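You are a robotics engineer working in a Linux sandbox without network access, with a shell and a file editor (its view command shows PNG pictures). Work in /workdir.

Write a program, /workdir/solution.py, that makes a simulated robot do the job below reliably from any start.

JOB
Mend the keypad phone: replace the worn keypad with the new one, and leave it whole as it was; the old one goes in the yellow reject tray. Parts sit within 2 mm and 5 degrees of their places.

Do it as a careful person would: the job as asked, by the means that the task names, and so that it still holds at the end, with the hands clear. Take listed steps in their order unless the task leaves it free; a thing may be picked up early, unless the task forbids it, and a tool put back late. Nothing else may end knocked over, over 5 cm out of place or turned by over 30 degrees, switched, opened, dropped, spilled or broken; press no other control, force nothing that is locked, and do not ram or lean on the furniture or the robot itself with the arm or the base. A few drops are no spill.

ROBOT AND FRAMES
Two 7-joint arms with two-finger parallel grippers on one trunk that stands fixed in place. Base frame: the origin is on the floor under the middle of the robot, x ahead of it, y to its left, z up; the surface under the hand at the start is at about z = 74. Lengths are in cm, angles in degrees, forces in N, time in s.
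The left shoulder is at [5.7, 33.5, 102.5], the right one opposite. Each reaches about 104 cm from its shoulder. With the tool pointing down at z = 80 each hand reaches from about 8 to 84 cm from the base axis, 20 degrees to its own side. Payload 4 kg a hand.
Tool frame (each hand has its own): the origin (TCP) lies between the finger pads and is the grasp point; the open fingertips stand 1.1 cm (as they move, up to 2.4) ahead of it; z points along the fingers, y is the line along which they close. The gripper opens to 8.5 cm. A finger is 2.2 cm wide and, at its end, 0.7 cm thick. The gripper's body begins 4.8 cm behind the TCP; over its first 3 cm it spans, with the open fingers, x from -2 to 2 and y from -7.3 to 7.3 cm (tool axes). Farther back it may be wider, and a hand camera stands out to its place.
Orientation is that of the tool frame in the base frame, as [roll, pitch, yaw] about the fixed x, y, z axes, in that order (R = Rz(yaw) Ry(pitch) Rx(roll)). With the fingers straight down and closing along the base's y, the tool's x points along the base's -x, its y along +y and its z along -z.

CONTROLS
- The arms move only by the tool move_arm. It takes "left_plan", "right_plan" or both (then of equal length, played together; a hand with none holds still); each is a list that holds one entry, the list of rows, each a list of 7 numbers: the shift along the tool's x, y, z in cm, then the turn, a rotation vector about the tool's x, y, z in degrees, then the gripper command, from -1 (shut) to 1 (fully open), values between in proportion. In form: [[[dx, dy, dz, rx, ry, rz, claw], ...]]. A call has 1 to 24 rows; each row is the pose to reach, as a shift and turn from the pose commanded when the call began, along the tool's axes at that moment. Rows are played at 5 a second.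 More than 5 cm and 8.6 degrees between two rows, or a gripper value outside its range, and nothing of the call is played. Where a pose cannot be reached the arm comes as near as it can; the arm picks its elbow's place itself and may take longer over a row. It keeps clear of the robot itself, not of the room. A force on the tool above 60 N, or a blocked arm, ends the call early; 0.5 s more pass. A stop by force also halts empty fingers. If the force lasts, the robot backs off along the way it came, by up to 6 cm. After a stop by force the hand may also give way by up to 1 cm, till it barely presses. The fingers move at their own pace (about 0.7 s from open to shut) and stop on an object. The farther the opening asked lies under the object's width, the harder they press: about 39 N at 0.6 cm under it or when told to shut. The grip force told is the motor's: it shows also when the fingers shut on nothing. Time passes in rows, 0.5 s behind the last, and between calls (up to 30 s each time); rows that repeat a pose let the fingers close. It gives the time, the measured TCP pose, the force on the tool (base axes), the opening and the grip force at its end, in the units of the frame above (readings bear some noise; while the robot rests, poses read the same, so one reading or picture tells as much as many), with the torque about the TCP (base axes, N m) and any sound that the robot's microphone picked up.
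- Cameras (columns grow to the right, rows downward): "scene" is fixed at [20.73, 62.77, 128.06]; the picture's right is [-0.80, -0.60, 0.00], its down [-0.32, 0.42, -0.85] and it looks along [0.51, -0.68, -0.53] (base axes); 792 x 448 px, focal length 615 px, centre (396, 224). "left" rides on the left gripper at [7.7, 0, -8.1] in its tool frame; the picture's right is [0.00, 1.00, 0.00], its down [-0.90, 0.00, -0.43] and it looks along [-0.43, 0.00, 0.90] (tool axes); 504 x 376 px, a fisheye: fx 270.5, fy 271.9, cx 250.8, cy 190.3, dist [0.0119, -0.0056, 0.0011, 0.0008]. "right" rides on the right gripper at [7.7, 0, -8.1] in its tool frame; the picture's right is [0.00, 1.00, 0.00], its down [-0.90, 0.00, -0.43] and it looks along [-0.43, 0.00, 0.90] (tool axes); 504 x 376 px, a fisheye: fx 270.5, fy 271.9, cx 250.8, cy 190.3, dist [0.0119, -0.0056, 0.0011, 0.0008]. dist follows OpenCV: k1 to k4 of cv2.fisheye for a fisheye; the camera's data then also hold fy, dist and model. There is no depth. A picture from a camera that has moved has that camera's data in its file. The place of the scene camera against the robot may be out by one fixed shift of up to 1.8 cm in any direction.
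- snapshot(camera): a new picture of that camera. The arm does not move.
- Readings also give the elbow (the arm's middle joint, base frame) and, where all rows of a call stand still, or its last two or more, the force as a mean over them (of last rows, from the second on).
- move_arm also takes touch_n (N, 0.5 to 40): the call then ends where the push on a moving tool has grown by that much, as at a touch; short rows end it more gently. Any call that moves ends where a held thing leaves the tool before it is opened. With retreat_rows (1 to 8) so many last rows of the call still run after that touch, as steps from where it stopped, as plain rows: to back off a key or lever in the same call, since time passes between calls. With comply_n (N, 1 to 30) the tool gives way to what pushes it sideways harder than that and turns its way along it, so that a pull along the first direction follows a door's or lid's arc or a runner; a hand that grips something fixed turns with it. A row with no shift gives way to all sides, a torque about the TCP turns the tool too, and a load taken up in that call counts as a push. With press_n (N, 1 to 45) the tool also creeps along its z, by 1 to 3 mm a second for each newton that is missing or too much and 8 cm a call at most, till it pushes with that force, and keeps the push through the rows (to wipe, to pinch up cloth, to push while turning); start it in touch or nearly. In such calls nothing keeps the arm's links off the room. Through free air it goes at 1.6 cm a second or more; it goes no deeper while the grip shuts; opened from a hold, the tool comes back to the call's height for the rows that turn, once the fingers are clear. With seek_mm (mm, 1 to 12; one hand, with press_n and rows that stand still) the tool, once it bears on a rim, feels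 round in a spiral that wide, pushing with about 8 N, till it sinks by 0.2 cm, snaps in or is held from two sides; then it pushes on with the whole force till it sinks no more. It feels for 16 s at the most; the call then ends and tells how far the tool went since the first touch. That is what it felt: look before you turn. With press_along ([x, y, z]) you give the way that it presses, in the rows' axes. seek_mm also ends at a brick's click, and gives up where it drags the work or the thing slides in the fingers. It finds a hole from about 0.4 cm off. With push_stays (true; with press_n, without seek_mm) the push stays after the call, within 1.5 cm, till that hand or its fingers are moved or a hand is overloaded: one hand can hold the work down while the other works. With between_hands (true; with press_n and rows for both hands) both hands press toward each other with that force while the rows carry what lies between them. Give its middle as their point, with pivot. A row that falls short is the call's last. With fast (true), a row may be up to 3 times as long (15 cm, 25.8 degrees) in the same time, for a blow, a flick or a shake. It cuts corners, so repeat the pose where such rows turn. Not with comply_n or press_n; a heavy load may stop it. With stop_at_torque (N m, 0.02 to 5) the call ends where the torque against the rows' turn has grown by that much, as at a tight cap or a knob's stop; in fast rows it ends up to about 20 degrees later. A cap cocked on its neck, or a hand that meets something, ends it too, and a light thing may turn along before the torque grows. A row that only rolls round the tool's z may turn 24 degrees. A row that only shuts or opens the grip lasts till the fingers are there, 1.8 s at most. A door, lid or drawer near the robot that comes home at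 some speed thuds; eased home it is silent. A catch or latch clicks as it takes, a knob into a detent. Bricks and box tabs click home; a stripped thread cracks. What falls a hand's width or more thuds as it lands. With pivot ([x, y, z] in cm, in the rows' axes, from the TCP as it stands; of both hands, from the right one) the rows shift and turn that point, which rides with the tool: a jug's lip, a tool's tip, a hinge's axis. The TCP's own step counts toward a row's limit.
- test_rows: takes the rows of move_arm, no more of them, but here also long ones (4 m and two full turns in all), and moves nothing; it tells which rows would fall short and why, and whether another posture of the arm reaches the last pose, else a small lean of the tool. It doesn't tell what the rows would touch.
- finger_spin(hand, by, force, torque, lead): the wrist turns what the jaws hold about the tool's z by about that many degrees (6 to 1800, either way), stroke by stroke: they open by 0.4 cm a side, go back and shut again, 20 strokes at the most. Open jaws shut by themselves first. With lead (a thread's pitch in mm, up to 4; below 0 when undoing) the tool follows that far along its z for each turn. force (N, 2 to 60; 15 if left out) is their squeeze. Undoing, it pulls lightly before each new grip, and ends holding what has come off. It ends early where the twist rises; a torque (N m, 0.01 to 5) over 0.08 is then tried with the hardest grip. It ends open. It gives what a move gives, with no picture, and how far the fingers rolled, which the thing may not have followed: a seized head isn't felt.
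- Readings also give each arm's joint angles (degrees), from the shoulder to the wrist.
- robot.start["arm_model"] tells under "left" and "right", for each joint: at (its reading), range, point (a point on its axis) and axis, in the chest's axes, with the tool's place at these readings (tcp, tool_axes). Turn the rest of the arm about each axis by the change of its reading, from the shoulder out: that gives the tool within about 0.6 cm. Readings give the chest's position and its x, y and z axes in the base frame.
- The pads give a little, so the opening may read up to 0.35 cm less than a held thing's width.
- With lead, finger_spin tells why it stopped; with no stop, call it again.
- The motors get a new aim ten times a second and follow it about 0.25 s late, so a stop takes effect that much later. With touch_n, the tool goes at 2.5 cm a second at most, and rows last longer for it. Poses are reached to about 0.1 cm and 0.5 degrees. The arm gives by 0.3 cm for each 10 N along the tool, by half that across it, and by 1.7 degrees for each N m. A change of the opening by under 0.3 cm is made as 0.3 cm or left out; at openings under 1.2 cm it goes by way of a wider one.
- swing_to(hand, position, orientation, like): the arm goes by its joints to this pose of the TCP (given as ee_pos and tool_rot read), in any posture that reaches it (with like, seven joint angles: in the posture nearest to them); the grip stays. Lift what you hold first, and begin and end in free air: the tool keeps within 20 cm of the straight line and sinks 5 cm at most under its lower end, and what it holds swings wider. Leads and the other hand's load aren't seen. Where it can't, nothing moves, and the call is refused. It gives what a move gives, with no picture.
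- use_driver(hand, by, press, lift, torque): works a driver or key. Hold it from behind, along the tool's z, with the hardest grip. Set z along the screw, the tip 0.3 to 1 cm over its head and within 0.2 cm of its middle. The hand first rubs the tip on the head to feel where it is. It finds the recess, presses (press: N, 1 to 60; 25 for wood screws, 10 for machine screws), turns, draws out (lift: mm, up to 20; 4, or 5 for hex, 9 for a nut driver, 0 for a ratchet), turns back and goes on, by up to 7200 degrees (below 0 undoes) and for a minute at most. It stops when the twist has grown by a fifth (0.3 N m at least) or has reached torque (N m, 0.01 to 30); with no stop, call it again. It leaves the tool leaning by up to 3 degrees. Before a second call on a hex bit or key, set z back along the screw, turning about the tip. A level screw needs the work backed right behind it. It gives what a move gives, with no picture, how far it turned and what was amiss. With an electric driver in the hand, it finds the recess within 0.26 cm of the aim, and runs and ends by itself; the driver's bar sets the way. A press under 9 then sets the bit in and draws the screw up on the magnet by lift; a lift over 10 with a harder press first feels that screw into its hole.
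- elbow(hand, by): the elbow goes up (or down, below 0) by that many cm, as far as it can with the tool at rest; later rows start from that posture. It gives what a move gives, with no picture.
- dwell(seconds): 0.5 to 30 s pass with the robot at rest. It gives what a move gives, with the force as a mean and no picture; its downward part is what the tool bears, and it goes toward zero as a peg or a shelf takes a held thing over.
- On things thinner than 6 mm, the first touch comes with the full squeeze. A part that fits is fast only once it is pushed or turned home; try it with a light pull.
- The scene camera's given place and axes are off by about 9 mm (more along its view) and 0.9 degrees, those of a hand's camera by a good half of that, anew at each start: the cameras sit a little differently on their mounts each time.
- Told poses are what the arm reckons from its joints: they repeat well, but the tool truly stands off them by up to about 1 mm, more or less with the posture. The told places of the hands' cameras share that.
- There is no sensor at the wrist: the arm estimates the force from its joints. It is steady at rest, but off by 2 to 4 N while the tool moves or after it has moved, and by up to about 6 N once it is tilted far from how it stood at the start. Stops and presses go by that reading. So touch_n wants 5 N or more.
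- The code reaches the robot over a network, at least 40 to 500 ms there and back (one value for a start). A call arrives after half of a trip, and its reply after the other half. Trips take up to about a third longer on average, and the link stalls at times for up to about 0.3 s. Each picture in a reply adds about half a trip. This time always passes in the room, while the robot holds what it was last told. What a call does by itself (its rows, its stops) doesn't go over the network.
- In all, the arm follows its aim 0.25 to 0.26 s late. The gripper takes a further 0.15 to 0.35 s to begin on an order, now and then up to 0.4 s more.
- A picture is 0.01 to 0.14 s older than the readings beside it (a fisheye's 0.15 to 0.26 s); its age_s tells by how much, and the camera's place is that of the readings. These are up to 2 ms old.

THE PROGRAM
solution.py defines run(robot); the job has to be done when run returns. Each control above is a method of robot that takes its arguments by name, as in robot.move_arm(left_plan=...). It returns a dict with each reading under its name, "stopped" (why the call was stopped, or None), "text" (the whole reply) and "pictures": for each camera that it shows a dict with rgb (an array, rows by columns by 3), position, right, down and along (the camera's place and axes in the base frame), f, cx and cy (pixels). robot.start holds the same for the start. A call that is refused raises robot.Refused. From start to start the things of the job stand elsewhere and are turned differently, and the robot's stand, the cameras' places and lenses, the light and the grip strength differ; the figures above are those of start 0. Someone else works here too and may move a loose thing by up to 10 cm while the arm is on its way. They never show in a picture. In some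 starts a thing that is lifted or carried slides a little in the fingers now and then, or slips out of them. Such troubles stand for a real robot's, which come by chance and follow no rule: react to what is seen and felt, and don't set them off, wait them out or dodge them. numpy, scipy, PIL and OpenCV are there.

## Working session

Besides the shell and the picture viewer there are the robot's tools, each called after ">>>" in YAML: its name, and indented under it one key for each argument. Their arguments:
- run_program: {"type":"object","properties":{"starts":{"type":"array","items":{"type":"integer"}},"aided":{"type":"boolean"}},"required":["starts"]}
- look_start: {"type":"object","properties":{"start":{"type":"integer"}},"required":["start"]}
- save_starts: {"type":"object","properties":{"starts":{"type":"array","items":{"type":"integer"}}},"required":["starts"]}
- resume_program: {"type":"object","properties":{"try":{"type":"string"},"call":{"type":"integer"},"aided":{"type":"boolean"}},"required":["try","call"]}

Start 0 reads:
t: 0.0
left_ee_pos: [45.62, 29.45, 109.4]
left_tool_rot: [180.0, -0.1, -180.0]
left_ft_force: [0.0, 0.0, 0.0]
left_moment: [0.0, 0.0, 0.0]
left_gripper_width: 8.51
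left_finger_force: 0.1
left_joint angles: [-32.7, 18.4, -52.7, 83.1, 14.6, 85.7, 160.3]
left_elbow: [16.3, 40.61, 142.6]
right_ee_pos: [52.79, -12.92, 102.87]
right_tool_rot: [179.9, 0.0, -179.9]
right_ft_force: [0.0, 0.0, 0.0]
right_moment: [0.0, 0.0, 0.0]
right_gripper_width: 8.51
right_finger_force: 0.0
right_joint angles: [1.7, 33.4, -39.1, 71.2, 20.4, 82.2, 141.3]
right_elbow: [28.79, -33.0, 137.79]
chest position: [0.01, -0.02, 102.49]
chest axes: [[1.0, 0.0004, 0.0], [-0.0004, 1.0, 0.0], [0.0, 0.0, 1.0]]
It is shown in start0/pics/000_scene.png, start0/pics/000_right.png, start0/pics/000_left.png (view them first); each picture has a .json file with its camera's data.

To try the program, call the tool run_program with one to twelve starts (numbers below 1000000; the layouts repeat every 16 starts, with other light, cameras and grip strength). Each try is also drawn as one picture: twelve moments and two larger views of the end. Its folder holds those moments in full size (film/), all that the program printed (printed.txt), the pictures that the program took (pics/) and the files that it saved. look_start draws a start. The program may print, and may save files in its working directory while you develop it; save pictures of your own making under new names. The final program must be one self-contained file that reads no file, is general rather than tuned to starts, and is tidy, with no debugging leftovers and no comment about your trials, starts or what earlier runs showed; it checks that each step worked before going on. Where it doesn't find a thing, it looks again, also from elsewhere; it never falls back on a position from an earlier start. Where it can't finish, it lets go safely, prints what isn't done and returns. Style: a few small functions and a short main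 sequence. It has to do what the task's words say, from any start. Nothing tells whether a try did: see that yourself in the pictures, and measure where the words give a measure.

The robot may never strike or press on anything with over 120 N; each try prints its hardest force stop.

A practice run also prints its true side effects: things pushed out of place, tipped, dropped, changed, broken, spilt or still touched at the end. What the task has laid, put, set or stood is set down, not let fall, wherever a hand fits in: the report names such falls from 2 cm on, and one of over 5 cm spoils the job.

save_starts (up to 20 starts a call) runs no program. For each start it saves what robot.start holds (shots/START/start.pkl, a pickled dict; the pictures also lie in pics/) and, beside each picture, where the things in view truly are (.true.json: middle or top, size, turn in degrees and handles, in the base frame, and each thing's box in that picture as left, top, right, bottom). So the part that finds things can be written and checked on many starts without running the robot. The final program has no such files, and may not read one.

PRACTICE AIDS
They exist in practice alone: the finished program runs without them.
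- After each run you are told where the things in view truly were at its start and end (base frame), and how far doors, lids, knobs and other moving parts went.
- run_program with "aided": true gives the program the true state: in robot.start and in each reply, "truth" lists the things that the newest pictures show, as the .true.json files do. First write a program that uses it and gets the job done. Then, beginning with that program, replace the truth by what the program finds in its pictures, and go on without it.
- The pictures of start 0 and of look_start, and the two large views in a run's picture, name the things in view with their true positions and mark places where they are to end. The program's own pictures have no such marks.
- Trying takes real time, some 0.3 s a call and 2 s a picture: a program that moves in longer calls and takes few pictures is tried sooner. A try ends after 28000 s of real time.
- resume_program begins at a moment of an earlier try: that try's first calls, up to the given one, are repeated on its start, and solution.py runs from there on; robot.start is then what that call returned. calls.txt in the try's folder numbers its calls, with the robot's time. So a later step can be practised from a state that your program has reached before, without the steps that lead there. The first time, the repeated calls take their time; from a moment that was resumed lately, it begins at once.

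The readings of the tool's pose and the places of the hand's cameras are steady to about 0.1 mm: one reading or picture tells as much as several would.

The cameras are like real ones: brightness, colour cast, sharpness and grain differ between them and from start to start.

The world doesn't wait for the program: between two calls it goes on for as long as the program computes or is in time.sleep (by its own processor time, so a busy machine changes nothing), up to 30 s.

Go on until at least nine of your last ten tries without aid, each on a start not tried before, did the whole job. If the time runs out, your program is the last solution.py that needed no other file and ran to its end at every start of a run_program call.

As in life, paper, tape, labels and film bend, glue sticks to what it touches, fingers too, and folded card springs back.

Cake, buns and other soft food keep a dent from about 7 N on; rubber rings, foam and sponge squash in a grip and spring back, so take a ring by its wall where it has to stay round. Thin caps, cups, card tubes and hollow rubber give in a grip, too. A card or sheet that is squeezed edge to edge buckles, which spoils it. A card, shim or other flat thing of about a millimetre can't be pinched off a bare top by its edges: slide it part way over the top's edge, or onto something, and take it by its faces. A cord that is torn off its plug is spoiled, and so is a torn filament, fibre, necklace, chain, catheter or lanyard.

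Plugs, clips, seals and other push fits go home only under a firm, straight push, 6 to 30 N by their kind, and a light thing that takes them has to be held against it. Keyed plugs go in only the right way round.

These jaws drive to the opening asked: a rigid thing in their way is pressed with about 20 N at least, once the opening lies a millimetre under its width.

```bash
cd /workdir; ls -laR . | head -60; for f in start0/pics/*.json; do echo $f; cat $f; echo; done; nproc; free -g
```

```text
.:
total 16
drwxr-xr-x  4 agent agent 4096 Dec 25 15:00 .
drwxr-xr-x 22 root  root  4096 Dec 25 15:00 ..
drwxr-xr-x  2 agent agent 4096 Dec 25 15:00 pics
drwxr-xr-x  3 agent agent 4096 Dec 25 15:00 start0

./pics:
total 8
drwxr-xr-x 2 agent agent 4096 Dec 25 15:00 .
drwxr-xr-x 4 agent agent 4096 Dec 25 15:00 ..

./start0:
total 12
drwxr-xr-x 3 agent agent 4096 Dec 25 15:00 .
drwxr-xr-x 4 agent agent 4096 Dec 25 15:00 ..
drwxr-xr-x 2 agent agent 4096 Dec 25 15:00 pics

./start0/pics:
total 1100
drwxr-xr-x 2 agent agent   4096 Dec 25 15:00 .
drwxr-xr-x 3 agent agent   4096 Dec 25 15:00 ..
-rw-r--r-- 1 agent agent    268 Jan  1  1970 000_left.json
-rw-r--r-- 1 agent agent 285368 Jan  1  1970 000_left.png
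-rw-r--r-- 1 agent agent    271 Jan  1  1970 000_right.json
-rw-r--r-- 1 agent agent 239851 Jan  1  1970 000_right.png
-rw-r--r-- 1 agent agent    197 Jan  1  1970 000_scene.json
-rw-r--r-- 1 agent agent 576767 Jan  1  1970 000_scene.png
start0/pics/000_left.json
{"position": [38.05, 29.43, 117.43], "right": [0.001, 1.0, 0.0003], "down": [0.9033, -0.001, 0.4291], "along": [0.4291, -0.0001, -0.9033], "f": 270.5, "cx": 250.8, "cy": 190.3, "fy": 271.9, "dist": [0.0119, -0.0056, 0.0011, 0.0008], "model": "fisheye", "age_s": 0.247}
start0/pics/000_right.json
{"position": [45.06, -12.77, 110.95], "right": [-0.0003, 1.0, 0.0022], "down": [0.9026, -0.0006, 0.4305], "along": [0.4305, 0.0022, -0.9026], "f": 270.5, "cx": 250.8, "cy": 190.3, "fy": 271.9, "dist": [0.0119, -0.0056, 0.0011, 0.0008], "model": "fisheye", "age_s": 0.179}
start0/pics/000_scene.json
{"position": [20.73, 62.77, 128.06], "right": [-0.8011, -0.5985, 0.0], "down": [-0.3173, 0.4247, -0.8479], "along": [0.5074, -0.6793, -0.5302], "f": 615.4, "cx": 396.0, "cy": 224.0, "age_s": 0.085}
2
               total        used        free      shared  buff/cache   available
Mem:               3           0           3           0           0           3
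Swap:              0           0           0
```

View /workdir/start0/pics/000_scene.png

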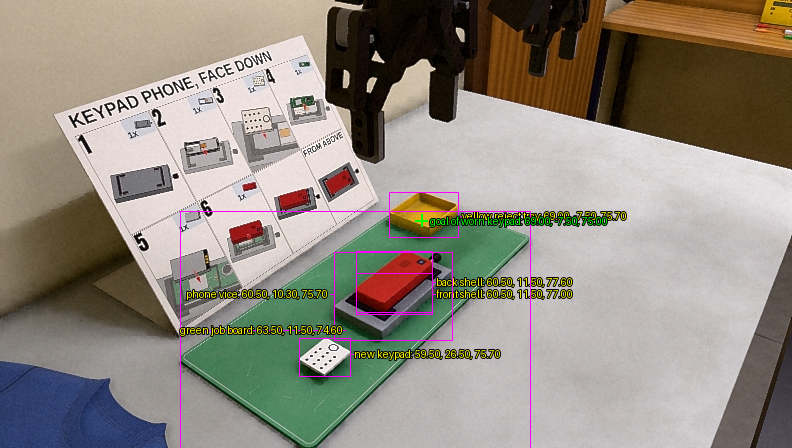

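View /workdir/start0/pics/000_right.png

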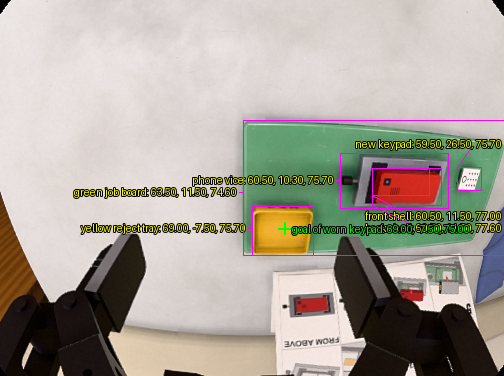

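View /workdir/start0/pics/000_left.png

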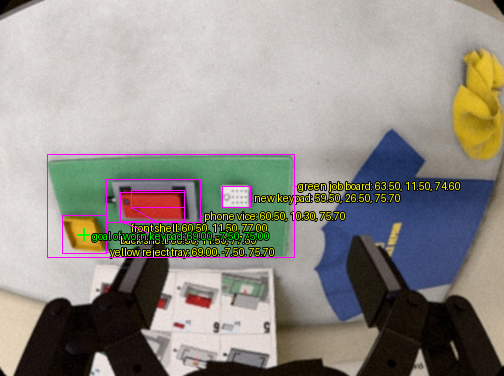

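>>> save_starts:
  starts: [0,1,2,3,4,5,6,7,8,9,10,11,12,13,14,15]

```text
shots/0: start.pkl, pics/000_scene.true.json, pics/000_right.true.json, pics/000_left.true.json
shots/1: start.pkl, pics/000_scene.true.json, pics/000_right.true.json, pics/000_left.true.json
shots/2: start.pkl, pics/000_scene.true.json, pics/000_right.true.json, pics/000_left.true.json
shots/3: start.pkl, pics/000_scene.true.json, pics/000_right.true.json, pics/000_left.true.json
shots/4: start.pkl, pics/000_scene.true.json, pics/000_right.true.json, pics/000_left.true.json
shots/5: start.pkl, pics/000_scene.true.json, pics/000_right.true.json, pics/000_left.true.json
shots/6: start.pkl, pics/000_scene.true.json, pics/000_right.true.json, pics/000_left.true.json
shots/7: start.pkl, pics/000_scene.true.json, pics/000_right.true.json, pics/000_left.true.json
shots/8: start.pkl, pics/000_scene.true.json, pics/000_right.true.json, pics/000_left.true.json
shots/9: start.pkl, pics/000_scene.true.json, pics/000_right.true.json, pics/000_left.true.json
shots/10: start.pkl, pics/000_scene.true.json, pics/000_right.true.json, pics/000_left.true.json
shots/11: start.pkl, pics/000_scene.true.json, pics/000_right.true.json, pics/000_left.true.json
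shots/12: start.pkl, pics/000_scene.true.json, pics/000_right.true.json, pics/000_left.true.json
shots/13: start.pkl, pics/000_scene.true.json, pics/000_right.true.json, pics/000_left.true.json
shots/14: start.pkl, pics/000_scene.true.json, pics/000_right.true.json, pics/000_left.true.json
shots/15: start.pkl, pics/000_scene.true.json, pics/000_right.true.json, pics/000_left.true.json
```

```bash
cd /workdir; ls -R shots/0; cat shots/0/pics/000_scene.true.json; echo; python3 -c "
import pickle
d=pickle.load(open('shots/0/start.pkl','rb'))
for k,v in d.items():
    if k=='pictures':
        for c,p in v.items(): print(c,{a:(b if a!='rgb' else b.shape) for a,b in p.items()})
    else: print(k,v)
"; python3 -c "import cv2,scipy,numpy,sys;print(cv2.__version__,scipy.__version__,numpy.__version__,sys.version)"; pip list 2>/dev/null
```

```text
shots/0:
pics
start.pkl

shots/0/pics:
000_left.json
000_left.png
000_left.true.json
000_right.json
000_right.png
000_right.true.json
000_scene.json
000_scene.png
000_scene.true.json
{"time_s": 0.0, "things": [{"name": "new keypad", "centre": [59.5, 26.5, 75.7], "size": [4.6, 4.0, 0.8], "yaw": -90.0, "tilt": 0, "foot_top_z": [75.3, 76.1], "box": [299, 338, 350, 376]}, {"name": "front shell", "centre": [60.5, 11.5, 77.0], "size": [11.1, 4.8, 1.1], "yaw": -90.0, "tilt": 0, "foot_top_z": [76.4, 77.5], "box": [356, 273, 432, 314]}, {"name": "back shell", "centre": [60.5, 11.5, 77.6], "size": [11.2, 4.8, 1.6], "yaw": -90.0, "tilt": 0, "foot_top_z": [76.8, 78.4], "box": [356, 251, 432, 312]}, {"name": "tray", "top": [69.0, -7.5, 75.0], "size": [8.4, 7.4], "yaw": -90.0}, {"name": "yellow reject tray", "centre": [69.0, -7.5, 75.7], "size": [9.0, 8.0, 2.2], "yaw": -90.0, "tilt": 0, "foot_top_z": [74.6, 76.8], "box": [389, 192, 458, 237]}, {"name":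 "phone vice", "centre": [60.5, 10.3, 75.7], "size": [18.4, 8.0, 2.1], "yaw": -90.0, "tilt": 0, "foot_top_z": [74.6, 76.7], "box": [334, 252, 452, 340]}, {"name": "green job board", "centre": [63.5, 11.5, 74.6], "size": [50.0, 22.0, 1.3], "yaw": -90.0, "tilt": 0, "foot_top_z": [74.0, 75.3], "box": [180, 211, 530, 448]}]}
stopped None
text t: 0.0
left_ee_pos: [45.62, 29.45, 109.4]
left_tool_rot: [180.0, -0.1, -180.0]
left_ft_force: [0.0, 0.0, 0.0]
left_moment: [0.0, 0.0, 0.0]
left_gripper_width: 8.51
left_finger_force: 0.1
left_joint angles: [-32.7, 18.4, -52.7, 83.1, 14.6, 85.7, 160.3]
left_elbow: [16.3, 40.61, 142.6]
right_ee_pos: [52.79, -12.92, 102.87]
right_tool_rot: [179.9, 0.0, -179.9]
right_ft_force: [0.0, 0.0, 0.0]
right_moment: [0.0, 0.0, 0.0]
right_gripper_width: 8.51
right_finger_force: 0.0
right_joint angles: [1.7, 33.4, -39.1, 71.2, 20.4, 82.2, 141.3]
right_elbow: [28.79, -33.0, 137.79]
chest position: [0.01, -0.02, 102.49]
chest axes: [[1.0, 0.0004, 0.0], [-0.0004, 1.0, 0.0], [0.0, 0.0, 1.0]]
t 0.0
left_ee_pos [45.62, 29.45, 109.4]
left_tool_rot [180.0, -0.1, -180.0]
left_ft_force [0.0, 0.0, 0.0]
left_moment [0.0, 0.0, 0.0]
left_gripper_width 8.51
left_finger_force 0.1
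left_joint angles [-32.7, 18.4, -52.7, 83.1, 14.6, 85.7, 160.3]
left_elbow [16.3, 40.61, 142.6]
right_ee_pos [52.79, -12.92, 102.87]
right_tool_rot [179.9, 0.0, -179.9]
right_ft_force [0.0, 0.0, 0.0]
right_moment [0.0, 0.0, 0.0]
right_gripper_width 8.51
right_finger_force 0.0
right_joint angles [1.7, 33.4, -39.1, 71.2, 20.4, 82.2, 141.3]
right_elbow [28.79, -33.0, 137.79]
chest position [0.01, -0.02, 102.49]
chest axes [[1.0, 0.0004, 0.0], [-0.0004, 1.0, 0.0], [0.0, 0.0, 1.0]]
scene {'position': array([ 20.73,  62.77, 128.06]), 'right': array([-0.8011, -0.5985,  0.    ]), 'down': array([-0.3173,  0.4247, -0.8479]), 'along': array([ 0.5074, -0.6793, -0.5302]), 'f': 615.4, 'cx': 396.0, 'cy': 224.0, 'age_s': 0.085, 'rgb': (448, 792, 3)}
right {'position': array([ 45.06, -12.77, 110.95]), 'right': array([-3.0e-04,  1.0e+00,  2.2e-03]), 'down': array([ 9.026e-01, -6.000e-04,  4.305e-01]), 'along': array([ 0.4305,  0.0022, -0.9026]), 'f': 270.5, 'cx': 250.8, 'cy': 190.3, 'fy': 271.9, 'dist': array([ 0.0119, -0.0056,  0.0011,  0.0008]), 'model': 'fisheye', 'age_s': 0.179, 'rgb': (376, 504, 3)}
left {'position': array([ 38.05,  29.43, 117.43]), 'right': array([1.e-03, 1.e+00, 3.e-04]), 'down': array([ 0.9033, -0.001 ,  0.4291]), 'along': array([ 4.291e-01, -1.000e-04, -9.033e-01]), 'f': 270.5, 'cx': 250.8, 'cy': 190.3, 'fy': 271.9, 'dist': array([ 0.0119, -0.0056,  0.0011,  0.0008]), 'model': 'fisheye', 'age_s': 0.247, 'rgb': (376, 504, 3)}
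arm_model {'left': {'at': [-32.7, 18.42, -52.72, 83.07, 14.59, 85.74, 160.32], 'range': [[-175.0, 175.0], [-126.0, 126.0], [-175.0, 175.0], [2.0, 145.0], [-175.0, 175.0], [-117.0, 117.0], [-175.0, 175.0]], 'point': [[6.0, 33.0, -12.84], [5.71, 33.45, 0.0], [10.96, 37.58, 19.96], [16.36, 40.59, 40.08], [35.73, 33.0, 38.67], [45.67, 29.43, 37.87], [45.65, 29.42, 21.12]], 'axis': [[0.0, 0.0, -1.0], [-0.5403, 0.8415, 0.0], [0.2659, 0.1707, 0.9488], [0.308, 0.9176, -0.2514], [0.9389, -0.3358, -0.0755], [0.3368, 0.9416, -0.0002], [-0.0011, 0.0002, -1.0]], 'slides': [False, False, False, False, False, False, False], 'tcp': [45.63, 29.42, 6.92], 'tool_axes': [[-1.0, 0.0, 0.0011], [0.0, 1.0, 0.0002], [-0.0011, 0.0002, -1.0]]}, 'right': {'at': [1.68, 33.4, -39.13, 71.17, 20.44, 82.16, 141.33], 'range': [[-175.0, 175.0], [-126.0, 126.0], [-175.0, 175.0], [2.0, 145.0], [-175.0, 175.0], [-117.0, 117.0], [-175.0, 175.0]], 'point': [[6.0, -33.0, -12.84], [6.02, -33.54, 0.0], [17.61, -33.84, 17.56], [28.83, -33.01, 35.35], [44.59, -19.6, 32.76], [52.77, -13.02, 31.34], [52.76, -12.97, 14.59]], 'axis': [[0.0, 0.0, 1.0], [-0.0292, 0.9996, 0.0], [-0.5502, -0.0161, -0.8349], [-0.5493, 0.76, 0.3474], [-0.7728, -0.6202, 0.1347], [-0.6257, 0.78, 0.0014], [-0.0005, -0.0022, 1.0]], 'slides': [False, False, False, False, False, False, False], 'tcp': [52.77, -12.94, 0.39], 'tool_axes': [[-1.0, -0.0012, -0.0005], [-0.0012, 1.0, 0.0022], [0.0005, 0.0022, -1.0]]}}
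4.12.0 1.16.1 2.3.5 3.13.15 (main, Aug  5 2026, 12:25:43) [GCC 15.3.0]
```

View /workdir/shots/0/pics/000_scene.png

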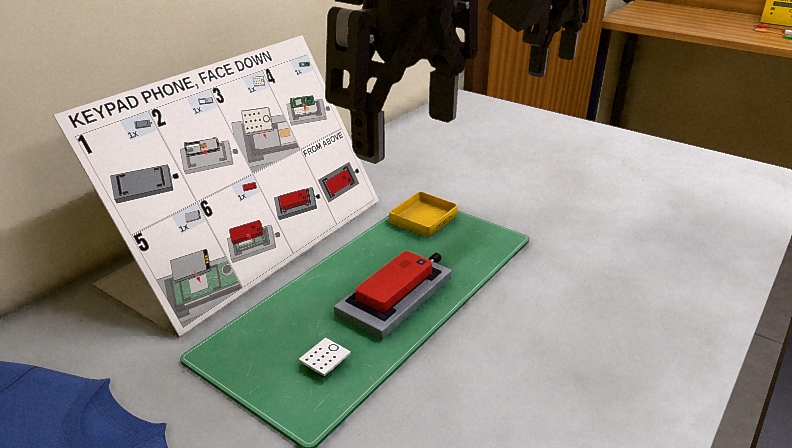

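```bash
cd /workdir; mkdir -p v; python3 -c "
import cv2,numpy as np,json,pickle
ims=[cv2.resize(cv2.imread(f'shots/{i}/pics/000_scene.png'),(528,299),interpolation=cv2.INTER_AREA) for i in range(16)]
for i,im in enumerate(ims): cv2.putText(im,str(i),(5,25),0,0.9,(0,255,255),2)
cv2.imwrite('v/all.png',np.vstack([np.hstack(ims[r*4:r*4+4]) for r in range(4)]))
for i in range(16):
    d=pickle.load(open(f'shots/{i}/start.pkl','rb'))
    print(i,d['left_ee_pos'],d['right_ee_pos'],d['left_tool_rot'],d['right_tool_rot'],d['chest position'],d['scene']['position'],d['scene']['f'],d['left']['f'],d['right']['f'])
    seen={}
    for c in ['scene','left','right']:
        for t in json.load(open(f'shots/{i}/pics/000_{c}.true.json'))['things']: seen[t['name']]=t
    for n,t in seen.items(): print('    ',n,t.get('centre',t.get('top')),t['size'],t['yaw'],t.get('foot_top_z'))
"
```

```text
Traceback (most recent call last):
  File "<string>", line 8, in <module>
    print(i,d['left_ee_pos'],d['right_ee_pos'],d['left_tool_rot'],d['right_tool_rot'],d['chest position'],d['scene']['position'],d['scene']['f'],d['left']['f'],d['right']['f'])
                                                                                                          ~^^^^^^^^^
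KeyError: 'scene'
```

View /workdir/v/all.png

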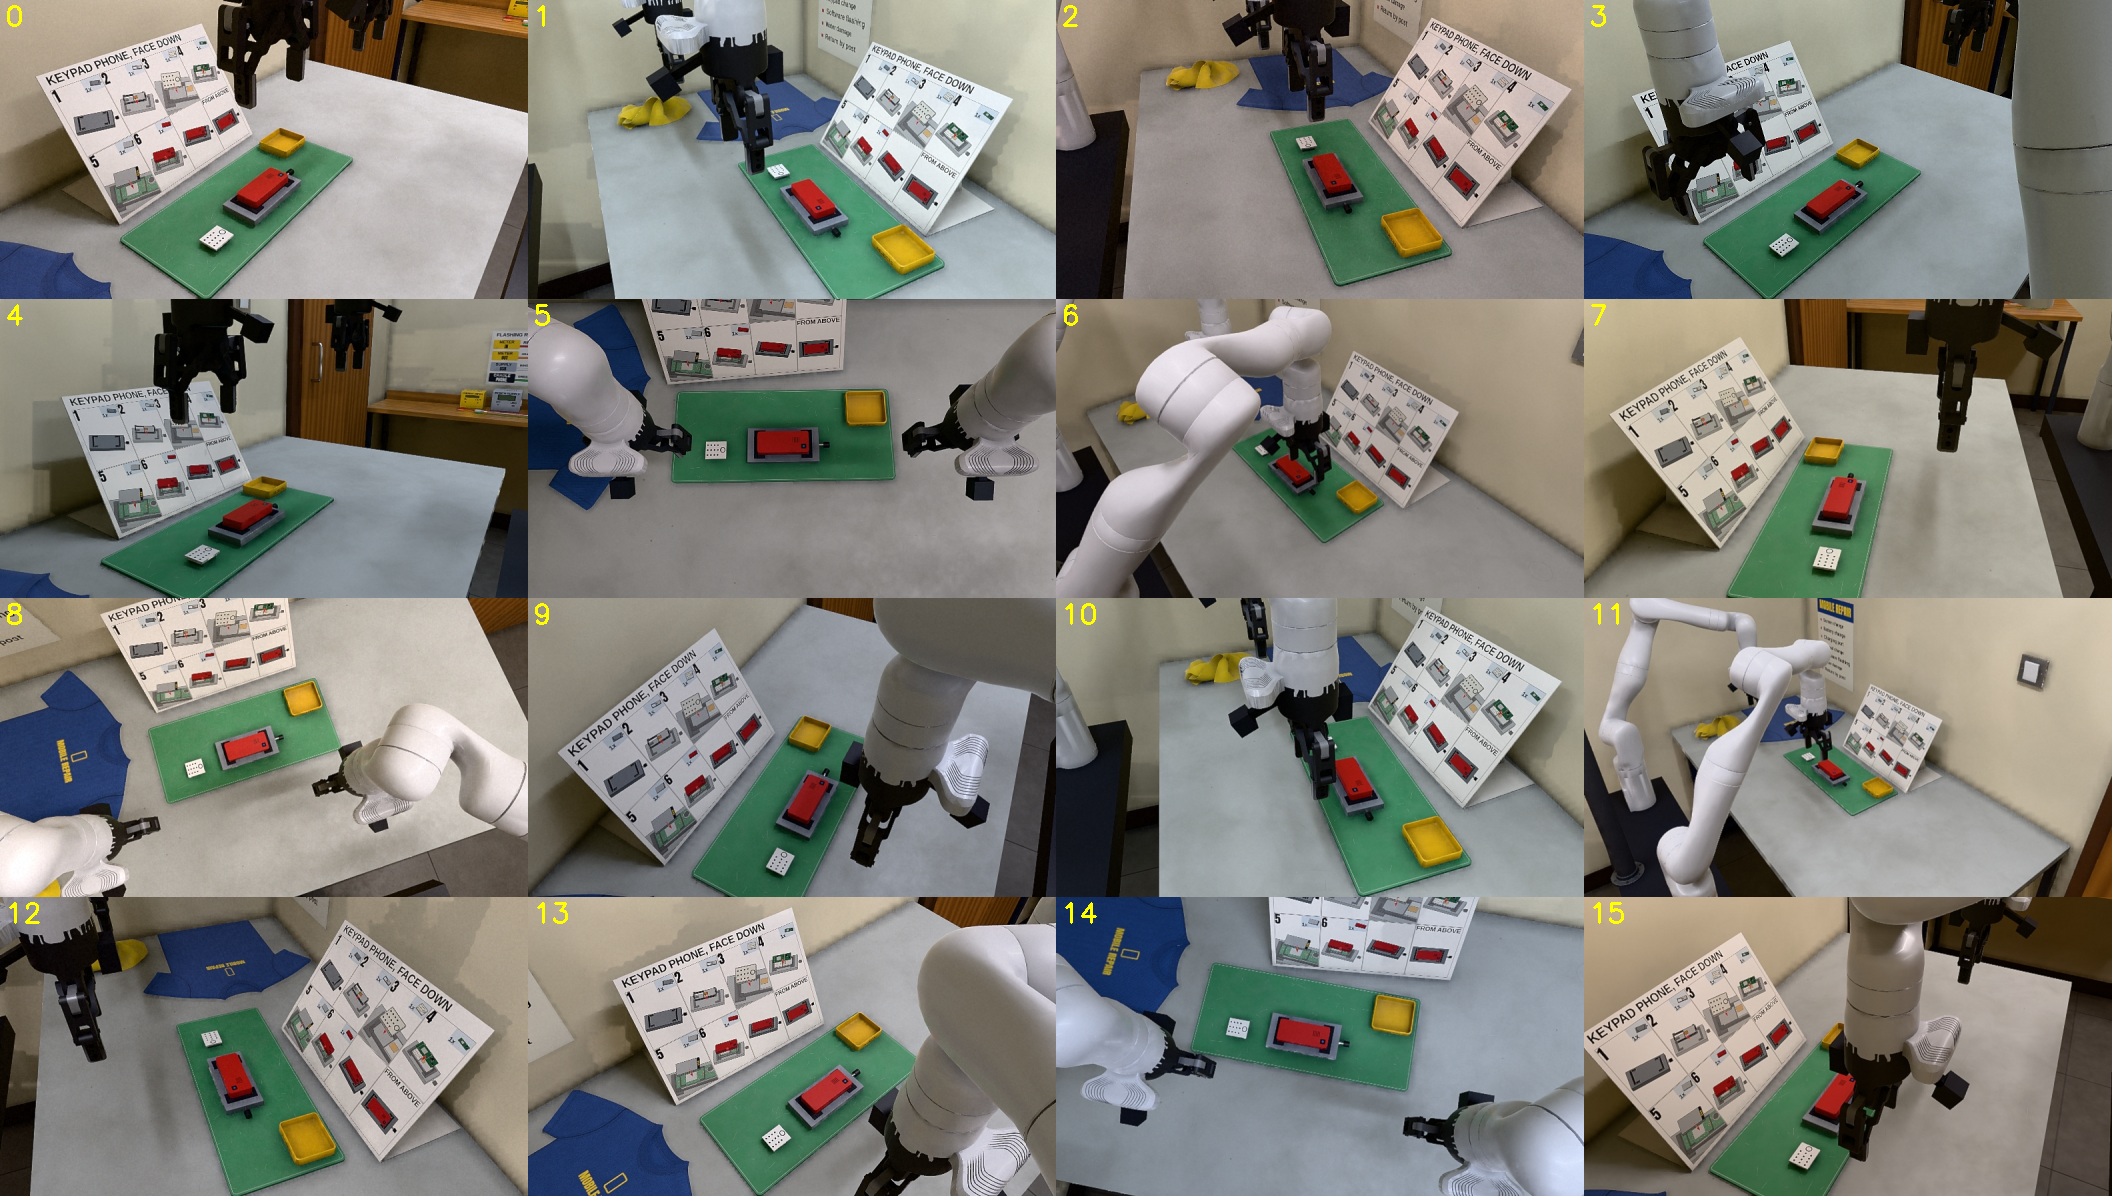

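```bash
cd /workdir; python3 -c "
import cv2,numpy as np,json,pickle
for i in range(16):
    d=pickle.load(open(f'shots/{i}/start.pkl','rb'));P=d['pictures']
    print(i,d['left_ee_pos'],d['right_ee_pos'],d['left_tool_rot'],d['right_tool_rot'],d['chest position'],P['scene']['position'],P['scene']['f'],P['left']['f'],P['right']['f'],P['left']['rgb'].shape)
    seen={}
    for c in ['scene','left','right']:
        for t in json.load(open(f'shots/{i}/pics/000_{c}.true.json'))['things']: seen[t['name']]=t
    for n,t in seen.items(): print('    ',n,t.get('centre',t.get('top')),t['size'],t['yaw'],t.get('foot_top_z'))
"
```

```text
0 [45.62, 29.45, 109.4] [52.79, -12.92, 102.87] [180.0, -0.1, -180.0] [179.9, 0.0, -179.9] [0.01, -0.02, 102.49] [ 20.73  62.77 128.06] 615.4 270.5 270.5 (376, 504, 3)
     new keypad [59.5, 26.5, 75.7] [4.6, 4.0, 0.8] -90.0 [75.3, 76.1]
     front shell [60.5, 11.5, 77.0] [11.1, 4.8, 1.1] -90.0 [76.4, 77.5]
     back shell [60.5, 11.5, 77.6] [11.2, 4.8, 1.6] -90.0 [76.8, 78.4]
     tray [69.0, -7.5, 75.0] [8.4, 7.4] -90.0 None
     yellow reject tray [69.0, -7.5, 75.7] [9.0, 8.0, 2.2] -90.0 [74.6, 76.8]
     phone vice [60.5, 10.3, 75.7] [18.4, 8.0, 2.1] -90.0 [74.6, 76.7]
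     green job board [63.5, 11.5, 74.6] [50.0, 22.0, 1.3] -90.0 [74.0, 75.3]
1 [50.28, 20.58, 101.14] [50.15, -20.94, 104.12] [-180.0, 0.0, 179.9] [180.0, 0.0, -180.0] [-0.01, -0.0, 102.5] [ 36.17 -63.56 129.15] 615.4 270.5 270.5 (376, 504, 3)
     new keypad [69.5, 11.5, 75.7] [4.6, 4.0, 0.8] -90.0 [75.3, 76.1]
     front shell [70.5, -3.5, 77.0] [11.1, 4.8, 1.1] -90.0 [76.4, 77.5]
     back shell [70.5, -3.5, 77.6] [11.2, 4.8, 1.6] -90.0 [76.8, 78.4]
     tray [79.0, -22.5, 75.0] [8.4, 7.4] -90.0 None
     phone vice [70.5, -4.7, 75.7] [18.4, 8.0, 2.1] -90.0 [74.6, 76.7]
     yellow reject tray [79.0, -22.5, 75.7] [9.0, 8.0, 2.2] -90.0 [74.6, 76.8]
     green job board [73.5, -3.5, 74.6] [50.0, 22.0, 1.3] -90.0 [74.0, 75.3]
2 [51.44, 17.68, 100.49] [50.55, -19.97, 104.42] [-180.0, 0.0, -179.9] [-180.0, 0.1, 180.0] [0.01, -0.01, 102.48] [ 36.6  -66.86 128.63] 615.4 270.5 270.5 (376, 504, 3)
     new keypad [59.5, 11.5, 75.7] [4.6, 4.0, 0.8] -90.0 [75.3, 76.1]
     front shell [60.5, -3.5, 77.0] [11.1, 4.8, 1.1] -90.0 [76.4, 77.5]
     back shell [60.5, -3.5, 77.6] [11.2, 4.8, 1.6] -90.0 [76.8, 78.4]
     tray [69.0, -22.5, 75.0] [8.4, 7.4] -90.0 None
     phone vice [60.5, -4.7, 75.7] [18.4, 8.0, 2.1] -90.0 [74.6, 76.7]
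     yellow reject tray [69.0, -22.5, 75.7] [9.0, 8.0, 2.2] -90.0 [74.6, 76.8]
     green job board [63.5, -3.5, 74.6] [50.0, 22.0, 1.3] -90.0 [74.0, 75.3]
3 [51.03, 41.18, 104.94] [44.74, -10.49, 109.2] [180.0, 0.0, -179.9] [-180.0, 0.0, -179.9] [-0.0, -0.01, 102.48] [ 13.03  59.4  139.13] 615.4 270.5 270.5 (376, 504, 3)
     new keypad [59.5, 26.5, 75.7] [4.6, 4.0, 0.8] -90.0 [75.3, 76.1]
     front shell [60.5, 11.5, 77.0] [11.1, 4.8, 1.1] -90.0 [76.4, 77.5]
     back shell [60.5, 11.5, 77.6] [11.2, 4.8, 1.6] -90.0 [76.8, 78.4]
     tray [69.0, -7.5, 75.0] [8.4, 7.4] -90.0 None
     yellow reject tray [69.0, -7.5, 75.7] [9.0, 8.0, 2.2] -90.0 [74.6, 76.8]
     phone vice [60.5, 10.3, 75.7] [18.4, 8.0, 2.1] -90.0 [74.6, 76.7]
     green job board [63.5, 11.5, 74.6] [50.0, 22.0, 1.3] -90.0 [74.0, 75.3]Traceback (most recent call last):
  File "<string>", line 9, in <module>
    for n,t in seen.items(): print('    ',n,t.get('centre',t.get('top')),t['size'],t['yaw'],t.get('foot_top_z'))
                                                                         ~^^^^^^^^
KeyError: 'size'
```

```bash
cd /workdir; python3 -c "
import cv2,numpy as np,json,pickle
for i in range(4,16):
    d=pickle.load(open(f'shots/{i}/start.pkl','rb'));P=d['pictures']
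    print(i,d['left_ee_pos'],d['right_ee_pos'],P['scene']['position'],P['scene']['f'],P['left']['f'],P['right']['f'],P['left']['rgb'].shape)
    seen={}
    for c in ['scene','left','right']:
        for t in json.load(open(f'shots/{i}/pics/000_{c}.true.json'))['things']: seen[t['name']]=t
    for n,t in seen.items():
        if n in ('front shell','tray','green job board','phone vice'): continue
        print('    ',n,t.get('centre',t.get('top')),t.get('size'),t.get('yaw'),t.get('foot_top_z'), t if 'size' not in t else '')
"
```

```text
4 [50.87, 19.12, 102.85] [48.85, -23.91, 106.55] [ 16.5   57.78 110.82] 615.4 270.5 270.5 (376, 504, 3)
     new keypad [59.5, 11.5, 75.7] [4.6, 4.0, 0.8] -90.0 [75.3, 76.1] 
     back shell [60.5, -3.5, 77.6] [11.2, 4.8, 1.6] -90.0 [76.8, 78.4] 
     yellow reject tray [69.0, -22.5, 75.7] [9.0, 8.0, 2.2] -90.0 [74.6, 76.8] 
5 [52.58, 27.66, 99.61] [51.06, -18.56, 103.13] [ 34.35   5.02 165.17] 615.4 270.5 270.5 (376, 504, 3)
     new keypad [59.5, 21.5, 75.7] [4.6, 4.0, 0.8] -90.0 [75.3, 76.1] 
     back shell [60.5, 6.5, 77.6] [11.2, 4.8, 1.6] -90.0 [76.8, 78.4] 
     yellow reject tray [69.0, -12.5, 75.7] [9.0, 8.0, 2.2] -90.0 [74.6, 76.8] 
     keypad leaflet [87.5, 13.6, 87.3] [42.0, 19.3, 26.5] -85.0 [74.0, 100.5] 
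6 [53.18, 11.23, 100.02] [50.28, -30.5, 100.2] [ 12.4  -85.32 160.37] 615.4 270.5 270.5 (376, 504, 3)
     new keypad [59.5, 6.5, 75.7] [4.6, 4.0, 0.8] -90.0 [75.3, 76.1] 
     back shell [60.5, -8.5, 77.6] [11.2, 4.8, 1.6] -90.0 [76.8, 78.4] 
     yellow reject tray [69.0, -27.5, 75.7] [9.0, 8.0, 2.2] -90.0 [74.6, 76.8] 
     keypad leaflet [87.4, -17.4, 87.3] [42.0, 19.3, 26.5] -92.0 [74.0, 100.5] 
7 [47.33, 26.68, 107.84] [42.93, -16.33, 108.82] [ 49.    68.   130.65] 614.7 270.5 270.5 (376, 504, 3)
     new keypad [64.5, 21.5, 75.7] [4.6, 4.0, 0.8] -90.0 [75.3, 76.1] 
     back shell [65.5, 6.5, 77.6] [11.2, 4.8, 1.6] -90.0 [76.8, 78.4] 
8 [51.27, 17.92, 101.43] [48.29, -24.99, 99.5] [ 46.35  -6.73 167.81] 511.9 270.5 270.5 (376, 504, 3)
     new keypad [64.5, 6.5, 75.7] [4.6, 4.0, 0.8] -90.0 [75.3, 76.1] 
     back shell [65.5, -8.5, 77.6] [11.2, 4.8, 1.6] -90.0 [76.8, 78.4] 
     yellow reject tray [74.0, -27.5, 75.7] [9.0, 8.0, 2.2] -90.0 [74.6, 76.8] 
9 [48.6, 24.39, 106.49] [52.36, -14.24, 103.16] [ 45.35  51.56 150.64] 606.1 270.5 270.5 (376, 504, 3)
     new keypad [64.5, 21.5, 75.7] [4.6, 4.0, 0.8] -90.0 [75.3, 76.1] 
     back shell [65.5, 6.5, 77.6] [11.2, 4.8, 1.6] -90.0 [76.8, 78.4] 
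     yellow reject tray [74.0, -12.5, 75.7] [9.0, 8.0, 2.2] -90.0 [74.6, 76.8] 
10 [50.88, 18.97, 102.91] [51.59, -17.07, 99.27] [ 43.07 -57.05 137.03] 615.4 270.5 270.5 (376, 504, 3)
     new keypad [64.5, 16.5, 75.7] [4.6, 4.0, 0.8] -90.0 [75.3, 76.1] 
     back shell [65.5, 1.5, 77.6] [11.2, 4.8, 1.6] -90.0 [76.8, 78.4] 
     yellow reject tray [74.0, -17.5, 75.7] [9.0, 8.0, 2.2] -90.0 [74.6, 76.8] 
11 [53.74, 32.39, 99.45] [52.83, -12.7, 101.44] [  -1.92 -105.    168.45] 615.4 270.5 270.5 (376, 504, 3)
     new keypad [69.5, 21.5, 75.7] [4.6, 4.0, 0.8] -90.0 [75.3, 76.1] 
     back shell [70.5, 6.5, 77.6] [11.2, 4.8, 1.6] -90.0 [76.8, 78.4] 
     yellow reject tray [79.0, -12.5, 75.7] [9.0, 8.0, 2.2] -90.0 [74.6, 76.8] 
12 [47.68, 26.16, 104.89] [44.17, -12.74, 106.92] [ 51.59 -56.83 140.55] 615.4 270.5 270.5 (376, 504, 3)
     new keypad [64.5, 16.5, 75.7] [4.6, 4.0, 0.8] -90.0 [75.3, 76.1] 
     back shell [65.5, 1.5, 77.6] [11.2, 4.8, 1.6] -90.0 [76.8, 78.4] 
     yellow reject tray [74.0, -17.5, 75.7] [9.0, 8.0, 2.2] -90.0 [74.6, 76.8] 
13 [44.29, 12.43, 107.24] [50.72, -19.48, 103.57] [ 41.29  33.32 154.4 ] 615.4 270.5 270.5 (376, 504, 3)
     new keypad [69.5, 11.5, 75.7] [4.6, 4.0, 0.8] -90.0 [75.3, 76.1] 
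     back shell [70.5, -3.5, 77.6] [11.2, 4.8, 1.6] -90.0 [76.8, 78.4] 
     yellow reject tray [79.0, -22.5, 75.7] [9.0, 8.0, 2.2] -90.0 [74.6, 76.8] 
14 [51.16, 18.42, 101.25] [48.3, -24.9, 102.82] [ 45.49  -5.9  166.53] 615.4 270.5 270.5 (376, 504, 3)
     new keypad [64.5, 16.5, 75.7] [4.6, 4.0, 0.8] -90.0 [75.3, 76.1] 
     back shell [65.5, 1.5, 77.6] [11.2, 4.8, 1.6] -90.0 [76.8, 78.4] 
     yellow reject tray [74.0, -17.5, 75.7] [9.0, 8.0, 2.2] -90.0 [74.6, 76.8] 
15 [53.86, 32.15, 99.77] [52.99, -11.98, 100.16] [ 42.86  64.17 139.68] 615.4 270.5 270.5 (376, 504, 3)
     new keypad [69.5, 26.5, 75.7] [4.6, 4.0, 0.8] -90.0 [75.3, 76.1] 
     back shell [70.5, 11.5, 77.6] [11.2, 4.8, 1.6] -90.0 [76.8, 78.4] 
     yellow reject tray [79.0, -7.5, 75.7] [9.0, 8.0, 2.2] -90.0 [74.6, 76.8] 
```

```bash
cd /workdir; mkdir -p dev; cat > dev/base.py <<'EOF'
import numpy as np, cv2, pickle, json
from scipy.spatial.transform import Rotation as Rot

def rot_of(rpy): return Rot.from_euler('xyz', rpy, degrees=True).as_matrix()
def down(yaw=0.0):
    return Rot.from_euler('z', yaw, degrees=True).as_matrix() @ np.diag([-1., 1., -1.])

class Arm:
    def __init__(s, robot, side):
        s.robot, s.side = robot, side
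        s.last = robot.start
        s.p = np.array(robot.start[side+'_ee_pos'], float)
        s.R = rot_of(robot.start[side+'_tool_rot'])
        s.claw = 1.0
    def meas(s):
        return np.array(s.last[s.side+'_ee_pos'], float), rot_of(s.last[s.side+'_tool_rot'])
    def rows(s, poses):
        out = []
        for p, R, c in poses:
            out.append([*map(float, s.R.T @ (p - s.p)), *map(float, Rot.from_matrix(s.R.T @ R).as_rotvec(degrees=True)), float(c)])
        return out
    def play(s, poses, **kw):
        r = s.robot.move_arm(**{s.side+'_plan': [s.rows(poses)]}, **kw)
        s.last = r
        s.p, s.R, s.claw = np.array(poses[-1][0], float), poses[-1][1], poses[-1][2]
        if r['stopped'] or 'press_n' in kw:
            s.p, s.R = s.meas()
        return r
    def go(s, p=None, R=None, width=None, step=4.0, hold=1, **kw):
        p = s.p if p is None else np.array(p, float)
        R = s.R if R is None else R
        c = s.claw if width is None else width / 8.5 * 2 - 1
        rv = Rot.from_matrix(s.R.T @ R).as_rotvec()
        n = int(max(1, np.ceil(np.linalg.norm(p - s.p) / step), np.ceil(np.degrees(np.linalg.norm(rv)) / 8.0)))
        poses = [(s.p + (p - s.p) * k / n, s.R @ Rot.from_rotvec(rv * k / n).as_matrix(), c) for k in range(1, n + 1)]
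        poses += [poses[-1]] * hold
        while poses:
            r = s.play(poses[:24], **kw); poses = poses[24:]
            if r['stopped']: break
        return r
    def snap(s, cam=None):
        cam = cam or s.side
        return s.robot.snapshot(camera=cam)['pictures'][cam]
    def say(s, tag=''):
        r = s.last; k = s.side
        extra = [l for l in r['text'].split('\n') if not l.startswith(('left_', 'right_', 'chest', 't:'))]
        print(tag, 't', r['t'], 'cmd', s.p.round(2), 'pos', r[k+'_ee_pos'], r[k+'_tool_rot'], 'F', r[k+'_ft_force'], 'M', r[k+'_moment'], 'w', r[k+'_gripper_width'], r[k+'_finger_force'], r['stopped'], extra)
def truth(r):
    t = r.get('truth')
    return t
EOF
cat > dev/e1.py <<'EOF'
def run(robot):
    print(robot.start.keys()); print(robot.start.get('truth'))
    a = Arm(robot, 'right')
    P = np.array([60.5, -3.5, 78.4])
    r = a.go(P + [0, 0, 14], down(0)); print(r['text'], r['pictures'].keys()); a.say()
    a.snap()
    # leaflet
    Rl = Rot.from_euler('y', -25, degrees=True).as_matrix() @ down(0)
    for y in (-14, -4, 6):
        a.go([74, y, 96], Rl); a.say(); a.snap()
    for y in (6, -4, -14):
        a.go([70, y, 88], Rl); a.say(); a.snap()
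    a.go(P + [0, 0, 10], down(0))
    a.go(P + [0, 0, 3], down(0)); a.say(); a.snap()
    a.go(P + [0, 0, 3], down(90)); a.say(); a.snap()
    a.go(P + [0, 0, 3], down(0))
    a.go(P + [0, 0, 3], down(-90)); a.say(); a.snap()
    print(a.last['text'])
EOF
cat dev/base.py dev/e1.py > solution.py
```

```text
(no output)
```

>>> look_start:
  start: 2

```text
t: 0.0
left_ee_pos: [51.44, 17.68, 100.49]
left_tool_rot: [-180.0, 0.0, -179.9]
left_ft_force: [0.0, 0.0, 0.0]
left_moment: [0.0, 0.0, 0.0]
left_gripper_width: 8.53
left_finger_force: 0.1
left_joint angles: [-9.9, 32.9, -48.4, 80.5, 24.6, 77.4, 140.8]
left_elbow: [27.99, 37.62, 138.01]
right_ee_pos: [50.55, -19.97, 104.42]
right_tool_rot: [-180.0, 0.1, 180.0]
right_ft_force: [0.0, 0.0, 0.0]
right_moment: [0.0, 0.0, 0.0]
right_gripper_width: 8.53
right_finger_force: 0.0
right_joint angles: [-15.9, 31.0, -54.7, 78.4, 25.0, 83.1, 142.3]
right_elbow: [26.2, -39.59, 138.81]
chest position: [0.01, -0.01, 102.48]
chest axes: [[1.0, 0.0, 0.0], [0.0, 1.0, 0.0], [0.0, 0.0, 1.0]]
pictures: runs/002_start2/pics/000_scene.png, runs/002_start2/pics/000_right.png, runs/002_start2/pics/000_left.png
```

>>> run_program:
  starts: [2]
  aided: true

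```text
start 2: the program ran to its end; ended at 26 s after 22 calls; force stops 0; side effects: none; picture: runs/003_start2/film.png
truly, at the start (base frame, cm): new keypad middle [59.5, 11.5, 75.7], turned -90.0 degrees; front shell middle [60.5, -3.5, 77.0], turned -90.0 degrees; back shell middle [60.5, -3.5, 77.6], turned -90.0 degrees; tray top [69.0, -22.5, 75.0], turned -90.0 degrees; phone vice middle [60.5, -4.7, 75.7], turned -90.0 degrees; yellow reject tray middle [69.0, -22.5, 75.7], turned -90.0 degrees; green job board middle [63.5, -3.5, 74.6], turned -90.0 degrees
truly, at the end (base frame, cm): new keypad middle [59.5, 11.5, 75.7], turned -90.0 degrees; front shell middle [60.5, -3.5, 77.0], turned -90.0 degrees; back shell middle [60.5, -3.5, 77.6], turned -90.0 degrees; tray top [69.0, -22.5, 75.0], turned -90.0 degrees; phone vice middle [60.5, -4.7, 75.7], turned -90.0 degrees; green job board middle [63.5, -3.5, 74.6], turned -90.0 degrees; yellow reject tray middle [69.0, -22.5, 75.7], turned -90.0 degrees; keypad leaflet middle [88.7, -2.4, 87.3], turned -89.0 degrees
0]"]
 t 5.7 cmd [74. -4. 96.] pos [73.98, -3.98, 96.03] [180.0, 25.0, 180.0] F [1.2, -0.4, -1.4] M [0.16, 0.06, 0.02] w 8.53 0.0 None ["right joints allow a turn about the tool's z of: [350.0, -50.0]"]
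 t 7.5 cmd [74.  6. 96.] pos [74.0, 6.0, 96.08] [-180.0, 25.1, -180.0] F [-0.7, 1.5, -0.4] M [-0.08, -0.19, -0.16] w 8.53 0.1 None ["right joints allow a turn about the tool's z of: [320.0, -40.0]"]
 t 9.1 cmd [70.  6. 88.] pos [70.0, 5.91, 87.96] [-180.0, 25.0, -180.0] F [0.6, 0.7, -0.8] M [-0.04, 0.07, -0.22] w 8.53 0.2 None ["right joints allow a turn about the tool's z of: [340.0, -60.0]"]
 t 10.8 cmd [70. -4. 88.] pos [70.02, -3.98, 88.04] [179.9, 25.1, 180.0] F [1.6, 0.7, -0.2] M [-0.07, 0.26, -0.02] w 8.53 0.0 None ["right joints allow a turn about the tool's z of: [360.0, -60.0]"]
 t 12.5 cmd [ 70. -14.  88.] pos [70.0, -14.04, 87.99] [180.0, 25.0, -180.0] F [1.3, 0.9, -0.7] M [0.03, 0.12, -0.15] w 8.53 0.1 None ["right joints allow a turn about the tool's z of: [360.0, -60.0]"]
 t 15.6 cmd [60.5 -3.5 81.4] pos [60.47, -3.54, 81.37] [180.0, -0.1, 180.0] F [0.2, 0.2, -0.1] M [0.16, 0.11, 0.02] w 8.53 0.1 None ["right joints allow a turn about the tool's z of: [350.0, -50.0]"]
 t 18.6 cmd [60.5 -3.5 81.4] pos [60.53, -3.52, 81.39] [-180.0, 0.1, -119.3] F [1.3, -0.8, -2.3] M [0.22, 0.23, -0.05] w 8.53 0.1 None ['right hand out of reach, approached as far as the arm can: row 9 (row 9: joint 7 at its end (1 is at the shoulder); short by 0.0 cm and 7.0 degrees)', "right joints allow a turn about the tool's z of: [360.0, 0.0]"]
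 t 25.3 cmd [60.5 -3.5 81.4] pos [60.49, -3.55, 81.39] [-180.0, 0.1, 60.6] F [0.6, 0.2, -2.4] M [0.07, 0.07, 0.01] w 8.53 0.1 None ["right joints allow a turn about the tool's z of: [230.0, -180.0]"]
t: 25.3
left_ee_pos: [51.44, 17.68, 100.49]
left_tool_rot: [-180.0, 0.0, -179.9]
left_ft_force: [-0.1, -0.8, -1.4]
left_moment: [0.03, -0.11, 0.13]
left_gripper_width: 8.53
left_finger_force: 0.0
left_joint angles: [-9.9, 32.9, -48.4, 80.5, 24.6, 77.4, 140.8]
left_elbow: [28.02, 37.6, 138.1]
right_ee_pos: [60.49, -3.55, 81.39]
right_tool_rot: [-180.0, 0.1, 60.6]
right_ft_force: [0.6, 0.2, -2.4]
right_moment: [0.07, 0.07, 0.01]
right_gripper_width: 8.53
right_finger_force: 0.1
right_joint angles: [3.0, 78.8, -84.8, 62.0, 77.7, 90.8, -3.9]
right_elbow: [47.09, -32.01, 111.3]
right joints allow a turn about the tool's z of: [230.0, -180.0]
chest position: [0.01, -0.01, 102.48]
chest axes: [[1.0, 0.0, 0.0], [0.0, 1.0, 0.0], [0.0, 0.0, 1.0]]
```

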